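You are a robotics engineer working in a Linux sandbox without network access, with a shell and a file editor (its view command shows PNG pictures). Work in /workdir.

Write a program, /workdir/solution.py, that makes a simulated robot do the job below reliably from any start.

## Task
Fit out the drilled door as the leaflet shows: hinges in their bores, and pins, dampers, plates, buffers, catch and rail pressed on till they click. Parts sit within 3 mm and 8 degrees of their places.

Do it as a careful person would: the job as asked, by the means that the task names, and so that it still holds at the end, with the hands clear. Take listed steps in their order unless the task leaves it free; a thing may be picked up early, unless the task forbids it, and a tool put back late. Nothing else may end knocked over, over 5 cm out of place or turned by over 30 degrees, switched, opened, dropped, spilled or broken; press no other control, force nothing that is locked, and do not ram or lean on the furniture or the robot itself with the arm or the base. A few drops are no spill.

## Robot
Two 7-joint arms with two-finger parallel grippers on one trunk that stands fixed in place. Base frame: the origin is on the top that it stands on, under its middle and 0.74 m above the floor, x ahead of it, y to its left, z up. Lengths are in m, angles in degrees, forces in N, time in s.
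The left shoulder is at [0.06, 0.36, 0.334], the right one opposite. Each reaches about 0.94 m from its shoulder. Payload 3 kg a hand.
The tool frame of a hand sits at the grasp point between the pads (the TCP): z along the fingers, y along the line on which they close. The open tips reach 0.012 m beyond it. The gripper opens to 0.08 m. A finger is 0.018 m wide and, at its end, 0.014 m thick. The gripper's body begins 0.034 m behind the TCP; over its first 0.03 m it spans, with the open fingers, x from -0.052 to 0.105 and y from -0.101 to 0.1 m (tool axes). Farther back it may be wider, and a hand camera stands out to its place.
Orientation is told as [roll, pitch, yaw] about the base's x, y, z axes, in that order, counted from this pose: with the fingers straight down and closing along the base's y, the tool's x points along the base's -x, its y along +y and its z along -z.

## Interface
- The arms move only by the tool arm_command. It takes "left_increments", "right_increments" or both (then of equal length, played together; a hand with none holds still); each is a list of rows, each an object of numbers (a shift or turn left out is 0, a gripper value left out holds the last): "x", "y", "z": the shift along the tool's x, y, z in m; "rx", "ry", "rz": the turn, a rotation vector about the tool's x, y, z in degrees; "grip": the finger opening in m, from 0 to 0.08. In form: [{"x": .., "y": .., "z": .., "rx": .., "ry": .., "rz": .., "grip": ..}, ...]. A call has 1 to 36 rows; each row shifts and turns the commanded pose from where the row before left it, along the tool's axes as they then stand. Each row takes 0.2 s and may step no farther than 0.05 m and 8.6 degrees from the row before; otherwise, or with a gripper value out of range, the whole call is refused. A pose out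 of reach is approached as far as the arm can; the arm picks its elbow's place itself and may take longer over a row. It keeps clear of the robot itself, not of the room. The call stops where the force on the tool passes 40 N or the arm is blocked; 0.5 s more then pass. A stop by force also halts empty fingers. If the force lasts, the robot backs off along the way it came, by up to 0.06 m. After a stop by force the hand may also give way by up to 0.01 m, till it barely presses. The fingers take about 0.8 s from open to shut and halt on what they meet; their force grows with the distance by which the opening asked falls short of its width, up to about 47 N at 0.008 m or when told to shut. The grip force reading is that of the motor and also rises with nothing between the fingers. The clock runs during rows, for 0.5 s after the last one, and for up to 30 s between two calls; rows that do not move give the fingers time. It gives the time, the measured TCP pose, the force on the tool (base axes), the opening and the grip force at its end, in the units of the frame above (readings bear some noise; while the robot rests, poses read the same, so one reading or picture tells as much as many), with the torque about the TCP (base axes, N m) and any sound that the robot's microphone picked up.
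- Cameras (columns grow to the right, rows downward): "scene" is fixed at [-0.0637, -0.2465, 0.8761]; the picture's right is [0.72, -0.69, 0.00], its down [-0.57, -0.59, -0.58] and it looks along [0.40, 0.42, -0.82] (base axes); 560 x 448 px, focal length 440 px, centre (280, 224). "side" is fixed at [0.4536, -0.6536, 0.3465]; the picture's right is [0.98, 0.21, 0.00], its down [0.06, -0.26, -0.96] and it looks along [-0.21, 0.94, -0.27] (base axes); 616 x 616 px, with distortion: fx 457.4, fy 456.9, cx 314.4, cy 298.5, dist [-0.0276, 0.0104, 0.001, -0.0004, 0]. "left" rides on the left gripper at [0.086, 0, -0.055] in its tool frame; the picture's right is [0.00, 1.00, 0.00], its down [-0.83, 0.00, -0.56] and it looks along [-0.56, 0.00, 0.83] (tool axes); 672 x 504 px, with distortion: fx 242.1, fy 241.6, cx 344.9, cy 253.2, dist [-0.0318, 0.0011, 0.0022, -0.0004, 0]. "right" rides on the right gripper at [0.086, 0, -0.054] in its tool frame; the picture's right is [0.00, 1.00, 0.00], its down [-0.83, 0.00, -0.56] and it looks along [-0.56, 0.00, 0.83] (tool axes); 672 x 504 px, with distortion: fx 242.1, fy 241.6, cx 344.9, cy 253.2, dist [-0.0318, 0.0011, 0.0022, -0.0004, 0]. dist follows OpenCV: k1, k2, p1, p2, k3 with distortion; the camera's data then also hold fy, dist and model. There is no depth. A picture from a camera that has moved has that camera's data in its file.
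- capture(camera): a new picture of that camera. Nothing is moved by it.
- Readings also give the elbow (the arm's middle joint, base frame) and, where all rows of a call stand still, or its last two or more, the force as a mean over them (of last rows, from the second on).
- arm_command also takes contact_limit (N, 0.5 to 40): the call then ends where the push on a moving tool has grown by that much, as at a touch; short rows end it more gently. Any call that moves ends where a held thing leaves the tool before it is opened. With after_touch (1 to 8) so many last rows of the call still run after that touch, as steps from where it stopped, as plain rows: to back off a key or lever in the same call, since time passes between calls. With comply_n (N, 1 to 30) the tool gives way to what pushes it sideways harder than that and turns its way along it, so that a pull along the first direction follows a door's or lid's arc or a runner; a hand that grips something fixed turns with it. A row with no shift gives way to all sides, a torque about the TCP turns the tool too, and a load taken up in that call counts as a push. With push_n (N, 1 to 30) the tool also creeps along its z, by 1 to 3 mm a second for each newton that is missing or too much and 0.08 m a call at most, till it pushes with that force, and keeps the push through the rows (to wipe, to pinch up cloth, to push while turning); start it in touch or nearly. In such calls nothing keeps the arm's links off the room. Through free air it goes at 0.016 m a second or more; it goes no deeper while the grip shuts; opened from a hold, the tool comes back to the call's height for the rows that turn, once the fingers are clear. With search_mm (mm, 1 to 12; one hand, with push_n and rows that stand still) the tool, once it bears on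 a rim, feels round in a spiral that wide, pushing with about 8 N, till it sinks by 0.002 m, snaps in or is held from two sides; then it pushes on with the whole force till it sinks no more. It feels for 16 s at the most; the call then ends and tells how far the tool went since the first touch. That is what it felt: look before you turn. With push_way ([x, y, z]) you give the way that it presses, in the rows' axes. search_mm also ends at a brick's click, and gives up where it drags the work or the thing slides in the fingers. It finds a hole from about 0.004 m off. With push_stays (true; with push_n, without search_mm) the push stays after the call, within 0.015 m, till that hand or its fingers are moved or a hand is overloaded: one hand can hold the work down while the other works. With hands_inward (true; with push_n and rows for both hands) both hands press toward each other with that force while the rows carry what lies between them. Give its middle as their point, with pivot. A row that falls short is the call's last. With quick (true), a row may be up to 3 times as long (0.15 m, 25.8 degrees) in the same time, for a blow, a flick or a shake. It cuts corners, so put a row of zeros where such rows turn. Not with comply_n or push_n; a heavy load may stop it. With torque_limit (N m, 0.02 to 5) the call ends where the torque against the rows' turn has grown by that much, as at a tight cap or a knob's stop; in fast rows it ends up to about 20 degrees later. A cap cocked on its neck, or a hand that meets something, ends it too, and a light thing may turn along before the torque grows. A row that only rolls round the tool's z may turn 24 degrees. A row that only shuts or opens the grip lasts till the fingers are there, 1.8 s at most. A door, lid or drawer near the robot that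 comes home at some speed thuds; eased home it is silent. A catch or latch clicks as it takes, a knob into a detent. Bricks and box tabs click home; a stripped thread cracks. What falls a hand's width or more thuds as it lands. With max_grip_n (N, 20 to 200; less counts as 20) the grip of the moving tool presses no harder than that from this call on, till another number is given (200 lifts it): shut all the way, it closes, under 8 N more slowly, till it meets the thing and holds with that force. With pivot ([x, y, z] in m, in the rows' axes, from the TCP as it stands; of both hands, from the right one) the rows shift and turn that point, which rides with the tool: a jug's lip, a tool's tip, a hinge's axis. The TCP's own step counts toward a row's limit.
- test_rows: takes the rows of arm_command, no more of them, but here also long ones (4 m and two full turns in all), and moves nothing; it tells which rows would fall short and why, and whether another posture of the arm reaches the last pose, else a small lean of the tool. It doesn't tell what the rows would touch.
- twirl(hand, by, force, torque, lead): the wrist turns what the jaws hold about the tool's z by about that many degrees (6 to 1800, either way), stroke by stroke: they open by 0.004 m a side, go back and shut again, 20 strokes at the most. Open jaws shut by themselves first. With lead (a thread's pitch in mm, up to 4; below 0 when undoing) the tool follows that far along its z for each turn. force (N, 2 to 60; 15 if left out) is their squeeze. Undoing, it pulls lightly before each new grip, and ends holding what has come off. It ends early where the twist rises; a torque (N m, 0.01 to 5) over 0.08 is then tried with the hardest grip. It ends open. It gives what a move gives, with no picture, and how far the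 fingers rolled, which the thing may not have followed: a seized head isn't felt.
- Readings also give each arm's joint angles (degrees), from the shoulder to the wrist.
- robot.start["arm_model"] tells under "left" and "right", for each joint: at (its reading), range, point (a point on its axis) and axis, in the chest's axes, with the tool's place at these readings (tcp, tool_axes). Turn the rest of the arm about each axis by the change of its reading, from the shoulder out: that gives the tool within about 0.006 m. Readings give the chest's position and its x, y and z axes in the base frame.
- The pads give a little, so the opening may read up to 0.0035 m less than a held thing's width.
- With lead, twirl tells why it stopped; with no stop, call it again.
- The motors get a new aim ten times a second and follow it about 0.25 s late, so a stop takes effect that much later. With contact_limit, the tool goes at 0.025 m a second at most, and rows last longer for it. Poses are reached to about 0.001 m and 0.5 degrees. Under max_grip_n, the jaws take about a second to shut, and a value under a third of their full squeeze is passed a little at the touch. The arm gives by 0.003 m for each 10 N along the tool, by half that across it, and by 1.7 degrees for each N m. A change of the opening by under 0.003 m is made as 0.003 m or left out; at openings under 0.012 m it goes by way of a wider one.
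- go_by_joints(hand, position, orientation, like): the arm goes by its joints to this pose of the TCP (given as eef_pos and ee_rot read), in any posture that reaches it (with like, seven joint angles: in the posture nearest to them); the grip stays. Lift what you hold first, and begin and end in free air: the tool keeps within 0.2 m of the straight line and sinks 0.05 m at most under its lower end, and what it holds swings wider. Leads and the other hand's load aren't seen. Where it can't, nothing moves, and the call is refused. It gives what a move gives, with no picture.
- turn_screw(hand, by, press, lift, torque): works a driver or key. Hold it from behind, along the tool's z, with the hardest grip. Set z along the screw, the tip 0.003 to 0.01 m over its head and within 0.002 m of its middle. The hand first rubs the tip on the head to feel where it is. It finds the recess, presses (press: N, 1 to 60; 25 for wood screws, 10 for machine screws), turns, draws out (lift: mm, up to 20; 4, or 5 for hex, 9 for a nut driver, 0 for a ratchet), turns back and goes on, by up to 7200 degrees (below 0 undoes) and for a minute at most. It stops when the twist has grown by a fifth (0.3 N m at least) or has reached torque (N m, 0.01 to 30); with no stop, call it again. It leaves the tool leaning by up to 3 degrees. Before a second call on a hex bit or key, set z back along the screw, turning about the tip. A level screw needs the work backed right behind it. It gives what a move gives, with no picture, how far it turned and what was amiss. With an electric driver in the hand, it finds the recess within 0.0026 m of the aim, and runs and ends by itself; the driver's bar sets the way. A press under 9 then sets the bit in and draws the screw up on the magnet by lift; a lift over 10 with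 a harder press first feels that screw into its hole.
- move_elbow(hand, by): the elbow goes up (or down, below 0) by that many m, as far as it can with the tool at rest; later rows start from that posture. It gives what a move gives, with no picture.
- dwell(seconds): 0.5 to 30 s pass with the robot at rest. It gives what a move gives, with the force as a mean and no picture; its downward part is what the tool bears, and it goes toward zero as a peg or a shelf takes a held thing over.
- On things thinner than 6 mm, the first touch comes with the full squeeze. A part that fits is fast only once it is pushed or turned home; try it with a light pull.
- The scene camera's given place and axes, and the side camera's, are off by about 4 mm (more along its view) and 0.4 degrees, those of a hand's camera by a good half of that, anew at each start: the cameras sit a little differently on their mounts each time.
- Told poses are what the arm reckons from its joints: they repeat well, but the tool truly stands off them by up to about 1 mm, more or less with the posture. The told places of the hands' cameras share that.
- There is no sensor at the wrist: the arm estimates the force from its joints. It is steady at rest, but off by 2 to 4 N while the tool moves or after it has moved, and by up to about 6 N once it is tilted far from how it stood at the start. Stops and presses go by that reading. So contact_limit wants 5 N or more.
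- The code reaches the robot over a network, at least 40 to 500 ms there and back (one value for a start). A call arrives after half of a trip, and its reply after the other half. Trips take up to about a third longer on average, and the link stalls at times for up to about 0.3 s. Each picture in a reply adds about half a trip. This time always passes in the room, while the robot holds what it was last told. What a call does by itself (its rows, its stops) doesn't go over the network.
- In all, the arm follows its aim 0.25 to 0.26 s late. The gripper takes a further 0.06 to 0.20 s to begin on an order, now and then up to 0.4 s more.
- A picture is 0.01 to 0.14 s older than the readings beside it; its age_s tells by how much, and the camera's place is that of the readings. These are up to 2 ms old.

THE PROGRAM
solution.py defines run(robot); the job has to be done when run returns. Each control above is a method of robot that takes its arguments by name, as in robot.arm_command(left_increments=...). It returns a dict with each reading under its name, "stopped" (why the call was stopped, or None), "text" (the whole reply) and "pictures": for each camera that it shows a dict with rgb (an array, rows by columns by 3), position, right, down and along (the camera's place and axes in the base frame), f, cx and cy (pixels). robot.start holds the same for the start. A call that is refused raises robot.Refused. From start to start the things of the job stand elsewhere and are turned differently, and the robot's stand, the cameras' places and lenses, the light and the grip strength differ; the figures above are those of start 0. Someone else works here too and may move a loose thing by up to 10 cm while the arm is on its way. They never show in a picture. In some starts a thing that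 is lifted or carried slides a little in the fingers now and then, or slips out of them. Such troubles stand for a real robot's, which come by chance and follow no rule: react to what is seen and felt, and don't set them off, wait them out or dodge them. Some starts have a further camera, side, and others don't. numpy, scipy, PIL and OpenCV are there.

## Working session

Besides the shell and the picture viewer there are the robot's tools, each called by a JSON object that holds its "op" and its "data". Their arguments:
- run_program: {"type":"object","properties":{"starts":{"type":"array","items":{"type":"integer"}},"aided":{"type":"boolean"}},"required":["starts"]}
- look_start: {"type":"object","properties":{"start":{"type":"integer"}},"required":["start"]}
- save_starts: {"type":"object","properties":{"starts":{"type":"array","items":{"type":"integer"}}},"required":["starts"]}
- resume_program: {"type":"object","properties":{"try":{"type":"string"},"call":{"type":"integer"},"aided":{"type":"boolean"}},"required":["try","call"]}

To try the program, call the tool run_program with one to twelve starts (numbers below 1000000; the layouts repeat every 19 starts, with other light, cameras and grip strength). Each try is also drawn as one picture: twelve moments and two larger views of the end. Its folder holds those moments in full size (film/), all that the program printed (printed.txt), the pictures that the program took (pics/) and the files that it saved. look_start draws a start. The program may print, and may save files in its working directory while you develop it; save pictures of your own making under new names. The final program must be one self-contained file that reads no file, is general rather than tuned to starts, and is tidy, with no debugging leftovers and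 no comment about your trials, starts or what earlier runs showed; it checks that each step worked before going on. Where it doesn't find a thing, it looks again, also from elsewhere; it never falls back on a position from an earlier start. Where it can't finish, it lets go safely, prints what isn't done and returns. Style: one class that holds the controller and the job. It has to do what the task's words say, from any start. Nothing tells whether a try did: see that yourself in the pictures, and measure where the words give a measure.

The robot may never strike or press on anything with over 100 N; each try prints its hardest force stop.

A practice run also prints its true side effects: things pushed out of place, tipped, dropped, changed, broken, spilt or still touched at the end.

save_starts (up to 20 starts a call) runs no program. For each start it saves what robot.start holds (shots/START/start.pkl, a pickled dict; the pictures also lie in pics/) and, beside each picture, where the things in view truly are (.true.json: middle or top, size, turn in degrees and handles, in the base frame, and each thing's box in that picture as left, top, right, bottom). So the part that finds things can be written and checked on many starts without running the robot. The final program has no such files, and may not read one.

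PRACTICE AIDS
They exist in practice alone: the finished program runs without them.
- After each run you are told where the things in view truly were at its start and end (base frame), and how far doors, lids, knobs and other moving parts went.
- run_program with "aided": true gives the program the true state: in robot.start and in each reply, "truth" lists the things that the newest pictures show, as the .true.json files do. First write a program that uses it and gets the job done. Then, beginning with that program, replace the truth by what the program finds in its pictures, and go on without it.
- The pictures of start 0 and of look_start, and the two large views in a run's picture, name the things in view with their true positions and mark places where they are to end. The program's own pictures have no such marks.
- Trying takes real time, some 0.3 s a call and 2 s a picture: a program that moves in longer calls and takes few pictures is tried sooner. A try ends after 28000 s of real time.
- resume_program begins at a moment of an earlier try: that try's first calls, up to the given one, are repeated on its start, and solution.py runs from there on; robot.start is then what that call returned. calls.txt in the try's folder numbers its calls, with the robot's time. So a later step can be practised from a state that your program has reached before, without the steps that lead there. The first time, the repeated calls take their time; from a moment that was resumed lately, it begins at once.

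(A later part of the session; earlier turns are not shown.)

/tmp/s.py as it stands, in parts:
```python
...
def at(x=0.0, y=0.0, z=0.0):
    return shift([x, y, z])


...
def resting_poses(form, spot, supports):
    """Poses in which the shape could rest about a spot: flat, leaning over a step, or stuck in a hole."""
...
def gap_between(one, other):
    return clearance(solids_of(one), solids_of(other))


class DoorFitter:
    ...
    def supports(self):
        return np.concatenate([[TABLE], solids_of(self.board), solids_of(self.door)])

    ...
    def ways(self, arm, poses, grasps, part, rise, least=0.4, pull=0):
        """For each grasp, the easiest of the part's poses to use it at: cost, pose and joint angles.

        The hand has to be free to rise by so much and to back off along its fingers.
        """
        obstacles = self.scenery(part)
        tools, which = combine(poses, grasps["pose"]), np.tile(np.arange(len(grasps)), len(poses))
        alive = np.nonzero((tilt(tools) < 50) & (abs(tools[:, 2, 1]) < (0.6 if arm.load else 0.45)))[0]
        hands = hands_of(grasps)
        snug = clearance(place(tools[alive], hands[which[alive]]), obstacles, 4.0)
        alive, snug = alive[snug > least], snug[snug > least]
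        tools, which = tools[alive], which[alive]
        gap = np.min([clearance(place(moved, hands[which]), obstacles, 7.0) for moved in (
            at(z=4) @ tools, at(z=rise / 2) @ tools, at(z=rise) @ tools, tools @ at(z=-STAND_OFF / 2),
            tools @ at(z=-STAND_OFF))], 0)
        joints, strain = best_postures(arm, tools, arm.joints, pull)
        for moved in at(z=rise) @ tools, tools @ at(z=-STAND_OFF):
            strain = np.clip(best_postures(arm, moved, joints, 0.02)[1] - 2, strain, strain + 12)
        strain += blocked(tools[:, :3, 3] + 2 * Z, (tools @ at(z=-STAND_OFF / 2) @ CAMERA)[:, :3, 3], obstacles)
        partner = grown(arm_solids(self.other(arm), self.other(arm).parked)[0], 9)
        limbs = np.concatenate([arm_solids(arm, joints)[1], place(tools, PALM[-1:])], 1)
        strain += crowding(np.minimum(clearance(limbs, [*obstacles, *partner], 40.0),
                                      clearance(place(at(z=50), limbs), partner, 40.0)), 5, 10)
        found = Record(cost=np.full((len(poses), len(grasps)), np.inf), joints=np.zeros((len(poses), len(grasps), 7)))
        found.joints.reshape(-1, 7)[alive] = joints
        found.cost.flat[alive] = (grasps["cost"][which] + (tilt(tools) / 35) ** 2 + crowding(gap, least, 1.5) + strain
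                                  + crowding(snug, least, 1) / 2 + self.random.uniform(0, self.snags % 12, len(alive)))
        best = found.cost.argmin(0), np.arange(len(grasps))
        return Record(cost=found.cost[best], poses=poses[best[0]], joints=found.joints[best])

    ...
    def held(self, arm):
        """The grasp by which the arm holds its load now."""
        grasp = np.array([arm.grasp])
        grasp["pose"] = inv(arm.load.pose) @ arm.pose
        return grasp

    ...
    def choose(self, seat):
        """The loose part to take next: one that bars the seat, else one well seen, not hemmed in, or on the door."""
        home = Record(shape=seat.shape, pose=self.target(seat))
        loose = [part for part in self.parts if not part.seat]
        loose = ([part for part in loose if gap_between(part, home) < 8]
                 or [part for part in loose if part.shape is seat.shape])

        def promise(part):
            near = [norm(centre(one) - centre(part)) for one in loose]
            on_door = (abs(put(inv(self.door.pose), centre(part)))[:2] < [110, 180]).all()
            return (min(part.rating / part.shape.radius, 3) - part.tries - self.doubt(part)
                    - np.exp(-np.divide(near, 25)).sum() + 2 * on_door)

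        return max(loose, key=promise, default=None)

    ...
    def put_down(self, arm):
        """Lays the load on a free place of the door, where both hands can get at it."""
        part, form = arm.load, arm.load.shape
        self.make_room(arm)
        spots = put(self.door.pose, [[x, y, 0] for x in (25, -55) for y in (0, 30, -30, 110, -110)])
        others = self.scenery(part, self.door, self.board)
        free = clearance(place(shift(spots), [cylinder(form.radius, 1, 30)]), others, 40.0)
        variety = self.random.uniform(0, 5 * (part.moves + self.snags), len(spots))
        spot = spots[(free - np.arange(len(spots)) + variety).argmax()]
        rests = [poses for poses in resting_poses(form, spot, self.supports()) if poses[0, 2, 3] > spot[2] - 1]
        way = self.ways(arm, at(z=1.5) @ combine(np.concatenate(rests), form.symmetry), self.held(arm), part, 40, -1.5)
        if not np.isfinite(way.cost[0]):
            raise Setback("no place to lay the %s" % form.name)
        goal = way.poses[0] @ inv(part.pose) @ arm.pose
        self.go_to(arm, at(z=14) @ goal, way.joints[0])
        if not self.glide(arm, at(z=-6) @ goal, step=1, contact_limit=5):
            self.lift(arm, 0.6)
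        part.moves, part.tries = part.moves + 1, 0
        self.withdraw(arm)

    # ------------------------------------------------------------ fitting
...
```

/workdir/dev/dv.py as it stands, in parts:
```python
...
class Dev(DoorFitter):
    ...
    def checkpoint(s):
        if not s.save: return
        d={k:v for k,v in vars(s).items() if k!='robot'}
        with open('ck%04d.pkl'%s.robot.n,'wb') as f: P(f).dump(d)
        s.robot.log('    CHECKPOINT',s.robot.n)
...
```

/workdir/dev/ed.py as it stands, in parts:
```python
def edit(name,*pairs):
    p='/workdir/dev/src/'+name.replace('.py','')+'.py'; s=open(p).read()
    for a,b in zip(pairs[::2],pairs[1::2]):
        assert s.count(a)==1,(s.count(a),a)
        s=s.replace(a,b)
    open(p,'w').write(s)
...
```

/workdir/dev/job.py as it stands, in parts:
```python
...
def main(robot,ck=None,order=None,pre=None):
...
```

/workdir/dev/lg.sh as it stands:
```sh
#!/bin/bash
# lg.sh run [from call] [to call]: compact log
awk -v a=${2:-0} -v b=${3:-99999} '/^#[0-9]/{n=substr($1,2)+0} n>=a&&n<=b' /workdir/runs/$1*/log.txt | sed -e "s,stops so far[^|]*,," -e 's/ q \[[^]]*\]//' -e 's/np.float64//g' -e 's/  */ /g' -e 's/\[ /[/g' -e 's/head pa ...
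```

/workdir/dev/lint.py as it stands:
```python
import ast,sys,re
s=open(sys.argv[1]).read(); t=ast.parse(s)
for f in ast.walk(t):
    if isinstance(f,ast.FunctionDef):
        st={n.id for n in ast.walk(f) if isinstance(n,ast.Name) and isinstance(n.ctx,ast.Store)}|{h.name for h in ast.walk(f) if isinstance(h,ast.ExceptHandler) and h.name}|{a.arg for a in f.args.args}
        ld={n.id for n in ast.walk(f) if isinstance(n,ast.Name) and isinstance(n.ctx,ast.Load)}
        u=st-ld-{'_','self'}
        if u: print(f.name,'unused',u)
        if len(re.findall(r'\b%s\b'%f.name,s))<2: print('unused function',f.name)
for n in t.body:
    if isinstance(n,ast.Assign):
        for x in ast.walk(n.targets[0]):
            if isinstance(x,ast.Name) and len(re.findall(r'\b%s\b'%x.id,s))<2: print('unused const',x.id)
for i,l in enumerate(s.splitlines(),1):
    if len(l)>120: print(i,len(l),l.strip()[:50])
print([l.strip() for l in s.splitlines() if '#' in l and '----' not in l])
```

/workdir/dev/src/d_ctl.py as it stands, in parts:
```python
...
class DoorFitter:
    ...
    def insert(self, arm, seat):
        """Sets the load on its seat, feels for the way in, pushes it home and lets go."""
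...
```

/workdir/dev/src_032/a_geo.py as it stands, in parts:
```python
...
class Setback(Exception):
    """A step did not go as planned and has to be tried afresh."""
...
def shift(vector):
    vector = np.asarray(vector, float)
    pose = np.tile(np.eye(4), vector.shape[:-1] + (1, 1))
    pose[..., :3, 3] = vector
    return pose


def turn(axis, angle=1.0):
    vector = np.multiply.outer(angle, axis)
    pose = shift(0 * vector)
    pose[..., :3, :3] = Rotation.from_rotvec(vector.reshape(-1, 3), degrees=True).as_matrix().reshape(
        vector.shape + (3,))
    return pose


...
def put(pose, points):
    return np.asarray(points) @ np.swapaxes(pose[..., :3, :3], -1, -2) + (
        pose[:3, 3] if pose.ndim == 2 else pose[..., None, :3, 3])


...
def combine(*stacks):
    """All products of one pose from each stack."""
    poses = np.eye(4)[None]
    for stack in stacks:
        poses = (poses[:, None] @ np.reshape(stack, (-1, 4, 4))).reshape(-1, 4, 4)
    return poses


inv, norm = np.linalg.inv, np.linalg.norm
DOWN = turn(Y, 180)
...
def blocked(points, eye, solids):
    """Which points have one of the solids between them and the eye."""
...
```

```bash
cd /workdir/runs; python3 - <<'E'
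import re,glob,collections,numpy as np
rows=[]
for f in sorted(glob.glob('/workdir/runs/03[0-2]_*/log.txt')+glob.glob('/workdir/runs/029_*/log.txt')):
    cur={}
    for l in open(f):
        m=re.match(r'#(\d+) t(\d+) w\d+ ([LR]) (.*) -> \[([^\]]*)\].*gap (\S+) q (\[[^\]]*\])',l)
        if not m: continue
        h=m.group(3); q=eval(m.group(7)); p=[float(x) for x in m.group(5).split()]
        if 'J err' in l:
            if h in cur and cur[h]['low']<75: rows.append(cur[h])
            cur[h]=dict(q=q,low=999,bad=0,f=f[14:25],n=m.group(1),qs=[])
        elif h in cur:
            c=cur[h]; 
            if p[2]<c['low']: c['low']=p[2]; c['p']=p
            c['qs'].append(q)
            w=re.search(r'short by ([\d.]+)',l)
            if 'was blocked' in l or w and float(w.group(1))>0.004: c['bad']=1
T=collections.defaultdict(lambda:[0,0])
for r in rows:
    k=(min(abs(r['q'][4])//40*40,120),max(r['q'][3]//10*10,130)); T[k][0]+=1; T[k][1]+=r['bad']
print(len(rows))
for k in sorted(T): print(k,T[k])
for r in rows:
    if abs(r['q'][4])>=100 and r['q'][3]>=150: print(r['f'],r['n'],r['q'],np.round(r['p']),r['bad'])
E
```

```text
1669
(0, 130) [610, 0]
(0, 140) [208, 0]
(0, 150) [431, 0]
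(0, 160) [160, 1]
(40, 130) [22, 0]
(40, 140) [4, 0]
(40, 150) [51, 1]
(40, 160) [40, 1]
(80, 140) [1, 0]
(80, 150) [4, 0]
(80, 160) [2, 1]
(120, 140) [8, 0]
(120, 150) [85, 5]
(120, 160) [43, 5]
029_start53 643 [-20, 9, 12, 156, 148, -28, -25] [244. 478.  35.] 0
029_start53 693 [0, 6, -37, 157, -145, -25, -48] [231. 389.  29.] 0
029_start53 881 [-43, 11, 76, 158, 150, -22, -14] [ 262. -279.   35.] 0
029_start58 481 [53, -12, -81, 160, 130, -10, 33] [304. 543.  30.] 0
029_start58 603 [-51, 3, 42, 163, 153, -24, 22] [230. 439.  32.] 0
029_start58 708 [27, 4, -45, 162, -147, -27, -49] [203. 350.  41.] 0
029_start62 88 [-119, 13, 98, 160, 141, -11, 15] [318. 483.  74.] 0
029_start62 124 [24, 12, -80, 158, -149, -23, -68] [222. 526.  73.] 0
029_start62 713 [-40, 7, 44, 159, 141, -28, -140] [236. 441.  35.] 0
029_start62 825 [-36, 2, 65, 162, 157, -25, 28] [203. 350.  42.] 0
029_start63 504 [58, 10, -78, 159, -150, -22, -23] [265. 401.  29.] 0
029_start63 594 [51, 11, -56, 157, -154, -29, -11] [239. 341.  44.] 0
029_start63 676 [72, 13, -83, 159, -149, -22, -45] [239. 341.  44.] 1
029_start63 706 [47, 13, -56, 156, -159, -30, -37] [230. 341.  32.] 0
029_start64 441 [26, 15, -73, 155, -142, -25, 55] [249. 496.  20.] 0
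029_start64 527 [-69, 13, 80, 158, 145, -23, -161] [278. 363.  35.] 0
029_start64 574 [24, 2, -28, 163, -153, -22, -35] [229. 291.  32.] 0
029_start65 569 [-133, 22, 90, 157, 142, -16, -16] [250. 536.  20.] 0
029_start65 653 [-21, 8, -29, 156, -150, -29, -24] [211. 457.  35.] 0
029_start65 697 [35, 5, -46, 160, -147, -26, -54] [234. 341.  37.] 0
029_start65 837 [-41, 13, 76, 157, 145, -22, 0] [ 273. -274.   25.] 0
029_start66 550 [-59, 9, 59, 159, 153, -28, -150] [236. 441.  36.] 0
029_start66 642 [-30, 14, 66, 153, 147, -24, -12] [ 289. -247.   17.] 0
029_start66 693 [-6, 6, 40, 162, 148, -29, 46] [203. 350.  43.] 0
029_start67 584 [-2, 6, -41, 158, -152, -26, -48] [203. 424.  31.] 0
029_start67 691 [15, 6, -35, 162, -152, -29, -44] [236. 341.  36.] 0
029_start67 792 [79, 8, -10, 160, 147, -30, -167] [199. 254.  44.] 0
029_start75 650 [26, 10, -62, 160, -153, -28, -12] [208. 430.  36.] 0
029_start75 693 [32, 10, -41, 155, -154, -29, -38] [234. 338.  36.] 0
029_start75 875 [-49, 16, 80, 158, 139, -25, -170] [ 276. -295.   60.] 0
029_start75 926 [14, 2, 34, 162, 158, -22, -3] [ 218. -262.   61.] 1
029_start75 948 [113, 9, -90, 162, -152, -20, -61] [ 222. -259.   69.] 1
029_start75 973 [12, 6, 32, 158, 153, -24, 12] [ 220. -260.   26.] 0
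029_start80 669 [-55, 14, 74, 156, 147, -24, -47] [ 276. -319.   25.] 0
029_start80 849 [-16, 10, 44, 160, 157, -30, 5] [ 215. -316.   36.] 0
029_start98 167 [52, 11, -74, 161, -153, -27, -7] [ 219. -386.   50.] 1
029_start98 278 [-7, 9, 20, 152, 150, -25, -48] [ 321. -371.   60.] 0
029_start98 297 [56, 8, -77, 162, -156, -24, -7] [ 215. -385.   25.] 0
029_start98 449 [44, 10, -64, 157, -148, -24, 40] [ 292. -383.   26.] 0
030_start58 445 [9, -2, -30, 161, 134, -1, 43] [304. 542.  29.] 0
030_start58 552 [-37, 7, 35, 158, 149, -26, 10] [230. 440.  32.] 0
030_start58 656 [76, 2, -79, 162, -161, -25, -16] [202. 350.  41.] 0
030_start63 526 [58, 10, -77, 158, -152, -22, -22] [265. 401.  29.] 0
030_start63 628 [71, 7, -75, 162, -152, -24, -31] [239. 340.  44.] 1
030_start63 704 [50, 5, -53, 162, -156, -26, -17] [230. 340.  33.] 0
030_start68 392 [-93, 10, 40, 157, 155, -30, -186] [126. 535.  18.] 0
030_start68 584 [-120, 28, 77, 154, 152, -29, -90] [218. 489.  33.] 0
030_start68 966 [130, 9, -77, 159, -155, -21, -15] [ 156. -178.   36.] 0
030_start69 632 [48, 11, -56, 156, -157, -29, -43] [235. 340.  36.] 0
030_start70 114 [-123, 12, 76, 156, 150, -24, -91] [191. 556.  74.] 1
030_start70 578 [-40, 6, 46, 160, 145, -26, 43] [230. 440.  32.] 0
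030_start70 738 [0, 6, -8, 158, -157, -30, -33] [202. 350.  44.] 0
030_start70 860 [8, 14, 72, 155, 144, -24, -82] [ 149. -144.   26.] 0
030_start71 512 [16, 3, -56, 156, -146, -14, 42] [278. 483.  27.] 0
030_start71 551 [-74, 12, 68, 155, 149, -23, -3] [284. 425.  29.] 0
030_start71 598 [16, 8, -31, 158, -152, -29, -30] [240. 339.  44.] 0
030_start71 653 [-16, 8, 1, 158, -154, -30, -43] [239. 340.  44.] 1
030_start71 676 [67, 15, -73, 160, -152, -29, -30] [230. 340.  32.] 0
030_start72 708 [-20, 9, 13, 156, 148, -27, -25] [244. 477.  35.] 0
030_start72 754 [-22, 2, -15, 162, -151, -24, -35] [230. 388.  30.] 0
030_start72 938 [86, 10, -75, 158, -152, -22, -90] [ 261. -278.   35.] 0
030_start73 491 [-39, 8, 20, 158, 161, -29, -7] [215. 462.  27.] 0
030_start73 538 [38, 11, -72, 157, -150, -22, -114] [265. 448.  36.] 0
030_start73 595 [63, 13, -71, 158, -151, -26, -24] [234. 340.  36.] 0
030_start73 660 [-46, 4, 38, 158, -135, -13, -8] [ 346. -289.   26.] 0
030_start74 880 [42, 7, -57, 160, -146, -26, -43] [235. 341.  35.] 0
030_start74 928 [-5, 2, 25, 158, 157, -15, 18] [ 284. -325.   14.] 0
030_start74 1077 [-12, 9, 47, 157, 155, -28, 5] [ 232. -291.   26.] 0
030_start76 638 [-52, 6, 49, 160, 146, -27, -133] [234. 439.  37.] 0
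030_start76 681 [0, 11, -79, 159, -149, -22, -91] [142. 550.  22.] 0
030_start77 524 [-68, 5, 60, 159, 153, -22, -163] [237. 440.  36.] 0
030_start77 685 [-46, 7, 20, 161, -157, -30, -44] [203. 349.  42.] 0
030_start97 587 [99, 9, -81, 160, -153, -21, -76] [246. 268.  30.] 1
030_start97 865 [-60, 16, 61, 150, 146, -26, -58] [ 332. -397.   27.] 0
031_start68 394 [-23, 6, -63, 162, -150, -25, -21] [125. 530.  21.] 0
031_start81 583 [-28, 7, 27, 160, 139, -29, 34] [229. 441.  33.] 0
031_start81 687 [76, 9, -72, 159, -156, -28, -18] [202. 350.  43.] 0
031_start82 791 [60, 12, -80, 159, -148, -22, -25] [265. 398.  30.] 0
031_start82 909 [39, 4, -52, 162, -148, -25, -39] [229. 339.  33.] 0
031_start83 456 [-31, 10, 17, 155, 147, -28, -25] [254. 489.  18.] 0
031_start84 534 [-100, 16, 67, 153, 144, -25, -7] [252. 534.  19.] 0
031_start84 580 [5, 8, -50, 158, -152, -26, -8] [211. 457.  30.] 0
031_start84 624 [30, 2, -51, 162, -148, -20, -53] [228. 341.  32.] 0
031_start84 750 [0, 8, -4, 155, -151, -28, -58] [ 273. -284.   25.] 0
031_start85 601 [-48, 8, 48, 159, 147, -28, 28] [226. 439.  32.] 0
031_start86 587 [32, -1, -44, 165, -158, -19, -27] [230. 339.  33.] 0
031_start87 482 [-72, 9, 22, 157, 158, -29, -188] [129. 536.  17.] 1
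031_start87 681 [32, 12, -79, 159, -148, -22, -61] [232. 486.  31.] 0
031_start87 788 [35, 8, -63, 159, -154, -30, -37] [203. 351.  43.] 0
031_start87 910 [49, -3, 12, 160, 161, -13, -118] [202. 197.  41.] 0
031_start88 112 [-25, 10, -22, 150, -143, -25, -25] [318. 500.  68.] 0
031_start88 725 [72, 13, -81, 161, -150, -25, -30] [229. 341.  32.] 0
031_start89 522 [-47, 9, 42, 155, 148, -28, 34] [227. 438.  32.] 0
031_start89 763 [8, 15, 72, 155, 144, -24, -82] [ 148. -143.   27.] 0
031_start90 527 [-73, 12, 67, 155, 150, -23, -2] [282. 424.  30.] 0
031_start90 631 [45, 10, -53, 157, -152, -29, -25] [229. 338.  32.] 0
031_start91 592 [-20, 9, 13, 156, 148, -28, -25] [246. 476.  37.] 0
031_start91 633 [8, 6, -43, 161, -158, -28, -25] [233. 388.  28.] 0
031_start91 846 [-44, 12, 78, 158, 148, -22, -42] [ 262. -278.   36.] 0
032_start10 527 [-101, 4, 45, 156, -115, 13, -44] [273. 635.  20.] 0
032_start10 598 [-45, 8, 42, 159, 151, -29, 34] [228. 441.  32.] 0
032_start10 739 [43, 4, -50, 162, -152, -28, -23] [205. 350.  42.] 0
032_start10 482 [16, 7, -43, 157, -157, -25, -24] [266. 402.  64.] 0
032_start10 666 [33, 1, -44, 164, -145, -20, -30] [228. 338.  33.] 0
032_start10 458 [23, 14, -69, 155, -147, -24, -119] [247. 493.  21.] 0
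032_start10 576 [2, 10, -23, 155, -149, -30, 16] [273. 353.  33.] 0
032_start68 571 [-58, 10, -33, 154, -142, -30, -44] [124. 531.  20.] 0
032_start68 733 [-50, 10, -9, 154, -153, -29, 24] [218. 491.  33.] 0
032_start68 1039 [120, 14, -80, 156, -148, -27, -50] [201. 194.  42.] 0
032_start82 485 [60, 11, -80, 159, -150, -22, -24] [264. 400.  28.] 0
032_start82 563 [61, 14, -62, 157, -154, -29, -30] [227. 338.  32.] 0
032_start87 410 [-105, 10, 53, 158, 154, -28, -182] [126. 534.  17.] 0
032_start87 596 [-103, 11, 76, 158, 151, -22, 16] [232. 486.  31.] 0
032_start87 827 [123, 13, -84, 157, -148, -26, -51] [203. 195.  41.] 0
032_start92 554 [-43, 9, 26, 158, 159, -29, -5] [217. 462.  26.] 0
032_start92 593 [50, 10, -69, 161, -154, -27, -36] [238. 339.  66.] 0
032_start92 718 [-43, 4, 34, 158, -133, -13, -11] [ 348. -289.   24.] 0
032_start93 685 [47, 8, -63, 160, -152, -27, -29] [228. 340.  33.] 0
032_start93 728 [-88, 9, 40, 160, 160, -30, 4] [143. 486.  23.] 0
032_start93 1014 [68, 15, -70, 154, -140, -25, 82] [ 302. -316.   16.] 1
032_start94 638 [27, 13, -62, 157, -157, -29, -36] [208. 433.  36.] 0
032_start94 686 [36, 7, -47, 163, -142, -30, -42] [229. 342.  33.] 0
032_start94 822 [-47, 14, 77, 157, 143, -24, -175] [ 276. -295.   25.] 0
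032_start95 529 [-38, 8, 35, 160, 138, -29, 34] [230. 440.  32.] 0
032_start95 574 [2, 12, -80, 159, -148, -22, -92] [144. 552.  22.] 0
032_start96 516 [-103, 14, 74, 156, 144, -24, -154] [246. 518.  28.] 0
032_start96 602 [-46, 8, 47, 158, 143, -27, 35] [226. 439.  32.] 0
032_start99 760 [-53, 15, 73, 156, 147, -25, -48] [ 278. -318.   26.] 0
032_start99 848 [-16, 10, 44, 160, 157, -30, 5] [ 217. -317.   37.] 0
```

```bash
cd /workdir/runs; for r in 029 030 031 032; do echo $r; grep -h SETBACK ${r}_*/log.txt | sed -e 's/ *SETBACK //' -e 's/\(hinge\|pin\|damper\|plate\|buffer\|catch\|rail\|left\|right\)/X/' | sort | uniq -c | sort -rn | awk '{printf "%s; ",$0}' | sed 's/  */ /g'; echo; echo refused $(grep -h REFUSED ${r}_*/log.txt | wc -l); done; for f in 032_*; do awk -v f=$f '/^#[0-9]/{n=$1} /no place to look|no free way/{print f,n,$0}' $f/log.txt; done | sed 's/  */ /g'
```

```text
029
 22 no free way for the X arm; 6 the X has slipped away; 5 the X has been moved; 5 no place to look from; 4 the X is not where it was; 4 the X does not click; 3 the fingers do not close on the X; 3 the X is not seen between the fingers; 3 the X does not go in; 2 no X within reach; 1 the hand does not get where it should; 1 the X hand is stopped on its way; 
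refused 70
030
 30 no free way for the X arm; 8 the X is not where it was; 6 the fingers do not close on the X; 6 the X has been moved; 4 the X has slipped away; 3 no X within reach; 2 the hand does not get where it should; 2 no place to look from; 1 the X is not seen between the fingers; 1 the X does not go in; 1 the X does not click; 
refused 71
031
 30 no X within reach; 12 no free way for the X arm; 9 the fingers do not close on the X; 9 the X has slipped away; 5 the X does not click; 3 the hands cannot meet; 2 the X has been moved; 1 the X is not where it was; 1 no place to look from; 
refused 55
032
 39 the hands cannot meet; 14 the X cannot be fitted as it is held; 11 no free way for the X arm; 10 the X has slipped away; 9 no place to look from; 5 the X is not where it was; 5 the X has been moved; 5 the X does not click; 2 the X does not go in; 1 the hand does not get where it should; 1 the fingers do not close on the X; 1 the X is not seen between the fingers; 1 the X has slid in the fingers; 1 no X within reach; 
refused 27
032_start100 #473 SETBACK no free way for the right arm
032_start101 #314 SETBACK no place to look from
032_start68 #414 SETBACK no place to look from
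032_start68 #749 SETBACK no place to look from
032_start82 #495 SETBACK no free way for the left arm
032_start82 #816 SETBACK no free way for the right arm
032_start87 #569 SETBACK no place to look from
032_start92 #310 SETBACK no place to look from
032_start93 #1023 SETBACK no free way for the right arm
032_start93 #1026 SETBACK no free way for the right arm
032_start93 #1029 SETBACK no free way for the right arm
032_start93 #1032 SETBACK no free way for the right arm
032_start95 #308 SETBACK no place to look from
032_start95 #538 SETBACK no free way for the left arm
032_start95 #702 SETBACK no place to look from
032_start96 #611 SETBACK no free way for the left arm
032_start96 #703 SETBACK no place to look from
032_start99 #587 SETBACK no place to look from
032_start99 #615 SETBACK no free way for the left arm
032_start99 #858 SETBACK no free way for the right arm
```

```bash
cd /workdir/dev; for a in "032_start101 314" "032_start95 308" "032_start96 703" "032_start99 587" "032_start99 615" "032_start82 816"; do set -- $a; echo "== $a"; W=150 ./lg.sh $1 $(($2-2)) $(($2+2)) | grep -v -E "CHECKPOINT|TRUTH" | sed -e 's/F \[[^]]*\]//' -e 's/err \[[^]]*\]//'; done
```

```text
== 032_start101 314
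#312 t662 L J  dq 6 -> [384.8 158.6 117.8] [0.2 14.8 -89.9]  gap 10.9 
 view 70 fill_seats/insert/hold_over/sight_load
 load pin 1 [-12.3 37.8 -20.2] [-0. -1.8 1.1] -6 [0.3 -5.6 1.3] [-8.3 -0.3 0. ]
#314 t665 R [0 0 0] x1 [80.0] -> [335.7 -635.4 381.9] [0.1 0.1 -44.9]  gap 80.0 
 SETBACK no place to look from
#315 t668 L J  dq 6 -> [358.9 158.6 118.2] [0. 15. -104.9]  gap 10.9 
 view 71 fill_seats/insert/hold_over/sight_load
 load pin 1 [-3.7 36.6 -21.6] [-0.5 -1.8 1.1] -6 [-0.7 -5.3 1.1] [-7.8 1.7 0. ]
== 032_start95 308
#306 t538 L J  dq 3 -> [385.2 261.4 117.8] [0.1 14.8 -89.9]  gap 11.1 
 view 70 fill_seats/insert/hold_over/sight_load
 load pin 1 [15.3 40.7 -8.9] [0. -1.5 -0.4] -6 [1.2 -3.9 0. ] [-5.2 -0.9 0.1]
#308 t540 R [0 0 0] x1 [80.0] -> [335.6 -635.1 381.2] [-0.2 0. -45.1]  gap 79.6 
 SETBACK no place to look from
#309 t541 L J  dq 1 -> [392.1 259.8 119.1] [-7. 18.4 -105.7]  gap 11.1 
 view 71 fill_seats/insert/hold_over/sight_load
 load pin 1 [46. 43.7 -5.4] [0. -0.5 1.4] -6 [0.4 -3. 0.4] [-4.1 0.2 0.5]
== 032_start96 703
#701 t1244 L J  dq 4 -> [244.3 349.1 116.3] [0. 45. 0.2]  gap 12.9 
 view 146 fill_seats/insert/hold_over/sight_load
 load buffer 1 [35.5 46.2 11.9] [-2.1 -0. -0. ] -18 [3.7 -0.6 1.5] [-0.3 -16.1 0. ]
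#703 t1247 R [0 0 0] x1 [80.0] -> [335.4 -634.7 381.5] [0. 0. -45.]  gap 79.8 
 SETBACK no place to look from
#704 t1248 L J  dq 4 -> [244.4 349.1 116.3] [0. 45.1 0.3]  gap 12.9 
 view 147 fill_seats/insert/hold_over/sight_load
 load buffer 1 [39.5 41.9 9. ] [-2.1 -0. 0. ] -18 [3.7 -0.6 1.5] [-0.2 -16.2 0. ]
== 032_start99 587
#585 t1114 L [34.8 0.5 -34.6] x3 -> [249.3 320.9 115.3] [0.9 45.2 -18. ]  gap 20.3 
#586 t1116 L J  dq 1 -> [389.5 152.4 147. ] [-0.2 45. -90.3]  gap 20.3 
#587 t1117 L J  dq 3 -> [389.5 152.4 121.8] [-0.2 45. -90.1]  gap 20.3 
 view 128 fill_seats/insert/hold_over/sight_load
 load plate 1 [65.9 68. -46.2] [0. 0. 0.] -6 [1.2 -1.9 0.8] [-7.1 -1.5 0. ]
 SETBACK no place to look from
#589 t1119 L J  dq 3 -> [389.5 152.5 122.1] [-0.2 45. -90.1]  gap 20.3 
 view 129 fill_seats/insert/hold_over/sight_load
 load plate 1 [69.6 64.9 -42.3] [-0. 0. -2.1] 0 [0.8 1.2 0.6] [0.4 -1. 0.1]
== 032_start99 615
#613 t1158 L J  dq 40 -> [349.6 429.4 107. ] [-0.2 -29.9 159. ]  gap 27.5 
#614 t1160 L J  dq 40 -> [349.6 429.5 107.1] [-0.2 -29.8 159. ]  gap 27.5 
#615 t1162 L J  dq 40 -> [349.6 429.5 107.1] [-0.2 -29.8 159. ]  gap 27.5 
 SETBACK no free way for the left arm
#616 t1163 L [-3.9 -0. -6.9] x1 -> [349.9 429.5 114.8] [-0.2 -29.8 159. ]  gap 27.5 
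#617 t1164 L [0 0 0] x1 [80.0] -> [349.8 429.5 114.8] [-0.2 -29.8 159. ]  gap 79.5 
== 032_start82 816
#814 t1628 R [0. 0. -30.] x7 -> [331.4 43.6 73.2] [0. 0. 167.2]  gap 2.9 
 view 159 fill_seats/hand_over/sight_load
 load buffer 1 [-44.4 7.6 -60.6] [-8.8 2. 9. ] 24 [-7.4 1.8 9.3] [-5.3 -22.9 -0.1]
#816 t1630 R [0. -0. -34.3] x2 -> [331.5 43.2 107.4] [0. 0. 167.2]  gap 2.9 
#- go_by_joints REFUSED it found no way there; nothing moved {'hand': 'right', 'position': [0.267, 0.055, 0.159], 'orientation': [15.067, -21.509, 28.
 SETBACK no free way for the right arm
 view 160 fill_seats/hand_over/sight_load
 load buffer 1 [-43.3 8.6 -54.1] [-8.8 2. 9. ] 24 [-7.3 1.7 9.1] [-5.3 -23. -0. ]
#818 t1639 R [0. -0. -54.] x3 -> [331.4 43.2 161.4] [0. 0. 167.2]  gap 2.9 
```

```bash
cd /workdir/dev; python3 - <<'E'
from ed import *
edit('d_ctl', """        rests = [poses for poses in resting_poses(form, spot, self.supports()) if poses[0, 2, 3] > spot[2] - 1]
        way = self.ways(arm, at(z=1.5) @ combine(np.concatenate(rests), form.symmetry), self.held(arm), part, 40, -1.5)
        if not np.isfinite(way.cost[0]):
            raise Setback("no place to lay the %s" % form.name)
""", """        rests = [poses for poses in resting_poses(form, spot, self.supports()) if poses[0, 2, 3] > spot[2] - 1]
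        as_held = inv(arm.pose) @ part.pose
        overhang = max(put(as_held, form.edges[:, :3])[:, 2].max(), 12)
        hanging = shift(spot + overhang * Z) @ turn(Z, np.arange(0, 360, 20)) @ DOWN @ as_held
        for poses in combine(np.concatenate(rests), form.symmetry), hanging:
            way = self.ways(arm, at(z=1.5) @ poses, self.held(arm), part, 40, -1.5)
            if np.isfinite(way.cost[0]):
                break
        else:
            raise Setback("no place to lay the %s" % form.name)
""",
'''        """Lays the load on a free place of the door, where both hands can get at it."""''',
'''        """Lays the load on a free place of the door, where both hands can get at it; if it can, so that it rests."""''',
"""        loose = ([part for part in loose if gap_between(part, home) < 8]
""","""        loose = ([part for part in loose if gap_between(part, home) < (8 if seat.steps < 25 else 19)]
""",
"""        strain += blocked(tools[:, :3, 3] + 2 * Z,""","""        strain += 3 * (abs(joints[:, 4]) > 100)
        strain += blocked(tools[:, :3, 3] + 2 * Z,""")
E
sed -n 75,100p src/a_geo.py; python3 build.py /tmp/s.py && python3 lint.py /tmp/s.py
```

```text
    frames = np.array(solids)
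    frames[..., 3, :] = 0, 0, 0, 1
    placed = pose[..., None, :, :] @ frames
    placed[..., 3, :] = np.asarray(solids)[..., 3, :]
    return placed


def grown(solids, margin):
    solids = np.array(solids)
    solids[..., 3, :3] += margin
    return solids


def clearance(bodies, obstacles, far=20.0):
    """The gap between each body (a stack of solids) and the obstacles, by separating axes."""
    a, b = bodies.reshape(-1, 4, 4), np.reshape(obstacles, (-1, 4, 4))
    gaps = np.full(len(a), far)
    if len(a):
        size_a, size_b = ((abs(s[:, :3, :3]) * s[:, 3:, :3]).sum(2) for s in (a, b))
        low, high = (a[:, :3, 3] - size_a).min(0) - far, (a[:, :3, 3] + size_a).max(0) + far
        near = ((b[:, :3, 3] + size_b > low) & (b[:, :3, 3] - size_b < high)).all(1)
        b, size_b = b[near], size_b[near]
        i, j = np.nonzero(np.logical_and.reduce(
            [abs(a[:, k, 3:] - b[:, k, 3]) - size_a[:, k:k + 1] - size_b[:, k] < far for k in range(3)]))
        for start in range(0, len(i), 20000):
            chunk = slice(start, start + 20000)
1846 lines; longest 120
unused function __init__
['# The rail is fitted with the hand leaning aside and its camera above the bar, so that it sees a post.']
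```

```bash
cd /workdir/dev; cat > ../solution.py <<'E'
import sys; sys.path.insert(0,'/workdir/dev')
from job import main
import d_ctl, numpy as np
def pre(c):
    orig=c.put_down; state=[0]
    def put_down(arm):
        if state[0]: return orig(arm)
        state[0]=1; w=c.ways; n=[0]
        def ways(*a,**k):
            r=w(*a,**k); n[0]+=1
            if n[0]==1: r.cost[:]=np.inf
            return r
        c.ways=ways
        try: return orig(arm)
        finally: del c.ways
    c.put_down=put_down
def run(robot): main(robot,'032_start92/ck0785.pkl',pre=pre)
E
```

```text
(no output)
```

{"op": "resume_program", "data": {"try": "032_start92", "call": 785, "aided": true}}

```text
start 92: the program ran to its end; ended at 1398 s after 0 calls; force stops 1, the hardest at 42 N; side effects: none; picture: runs/034_start92/film.png
truly, at the start (base frame, m): cup hinge middle [0.528, 0.485, 0.016], turned -74.0 degrees; cup hinge middle [0.325, 0.345, 0.044], turned -90.0 degrees; hinge damper middle [0.402, 0.337, 0.02], turned -108.0 degrees; cross plate middle [0.236, 0.34, 0.021], turned -90.0 degrees; hinge damper middle [0.203, 0.464, 0.02], turned -97.0 degrees; cross plate middle [0.264, 0.449, 0.021], turned 127.0 degrees; locking pin middle [0.195, -0.145, 0.024], turned -90.0 degrees; locking pin middle [0.332, -0.118, 0.015], turned 6.0 degrees; locking pin middle [0.287, -0.145, 0.024], turned -90.0 degrees; locking pin middle [0.196, -0.184, 0.015], turned 36.0 degrees; door buffer middle [0.21, -0.311, 0.007], turned -51.0 degrees; door buffer middle [0.338, -0.28, 0.016], turned 127.0 degrees; catch button middle [0.127, -0.249, 0.011], turned 18.0 degrees; glove rail middle [0.31, -0.22, 0.04], turned 0.0 degrees; door leaflet middle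 [0.577, 0.106, 0.133], turned -92.0 degrees; green kit board middle [0.31, 0.095, 0.013], turned -90.0 degrees
truly, at the end (base frame, m): cup hinge middle [0.381, -0.013, 0.05], turned -89.0 degrees; cup hinge middle [0.382, 0.197, 0.05], turned -90.0 degrees; hinge damper middle [0.384, 0.197, 0.048], turned -89.0 degrees; cross plate middle [0.237, 0.34, 0.021], turned -90.0 degrees; hinge damper middle [0.383, -0.013, 0.048], turned -89.0 degrees; cross plate middle [0.393, -0.012, 0.071], turned -88.0 degrees; locking pin middle [0.324, 0.631, 0.006], turned 93.0 degrees; locking pin middle [0.373, 0.174, 0.03], turned 122.0 degrees; locking pin middle [0.373, 0.012, 0.029], turned -151.0 degrees; locking pin middle [0.373, 0.222, 0.03], turned -102.0 degrees; door buffer middle [0.21, -0.311, 0.007], turned -51.0 degrees; door buffer middle [0.268, 0.086, 0.037], turned -141.0 degrees; glove rail middle [0.31, -0.22, 0.04], turned 0.0 degrees; drilled door middle [0.291, 0.093, 0.018], turned -90.0 degrees; green kit board middle [0.31, 0.095, 0.013], turned -90.0 degrees; door leaflet middle [0.577, 0.106, 0.133], turned -92.0 degrees
Traceback (most recent call last):
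  File "/workdir/dev/job.py", line 10, in main
    c=Dev.resume(Spy(robot),'/workdir/runs/'+ck); c.note(robot.start)
                                                  ~~~~~~^^^^^^^^^^^^^
  File "/workdir/dev/src/d_ctl.py", line 120, in note
    raise Setback("the %s has slipped away" % part.shape.name)
a_geo.Setback: the buffer has slipped away
```

```bash
cd /workdir/dev; sed -i "s/main(robot,'032_start92\/ck0785.pkl',pre=pre)/main(robot,pre=pre)/; s/        state\[0\]=1; w=c.ways; n=\[0\]/        state[0]=1; w=c.ways; n=[0]; c.log('FORCED')/" ../solution.py; python3 - <<'E'
s=open('/workdir/solution.py').read()
s=s.replace("def pre(c):\n","def pre(c):\n    c.checkpoint=lambda: ck(c)\n")
s+='''
def ck(c):
    import dv
    own={k:vars(c).pop(k) for k in ('put_down','checkpoint','ways') if k in vars(c)}
    try: dv.Dev.checkpoint(c)
    finally: vars(c).update(own)
'''
open('/workdir/solution.py','w').write(s)
E
cat ../solution.py; rm -rf src_035; cp -r src src_035; df -h /workdir | tail -1; du -sh /workdir/runs
```

```text
import sys; sys.path.insert(0,'/workdir/dev')
from job import main
import d_ctl, numpy as np
def pre(c):
    c.checkpoint=lambda: ck(c)
    orig=c.put_down; state=[0]
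    def put_down(arm):
        if state[0]: return orig(arm)
        state[0]=1; w=c.ways; n=[0]; c.log('FORCED')
        def ways(*a,**k):
            r=w(*a,**k); n[0]+=1
            if n[0]==1: r.cost[:]=np.inf
            return r
        c.ways=ways
        try: return orig(arm)
        finally: del c.ways
    c.put_down=put_down
def run(robot): main(robot,pre=pre)

def ck(c):
    import dv
    own={k:vars(c).pop(k) for k in ('put_down','checkpoint','ways') if k in vars(c)}
    try: dv.Dev.checkpoint(c)
    finally: vars(c).update(own)
/dev/vda        252G   30G   52G  37% /
28G	/workdir/runs
```

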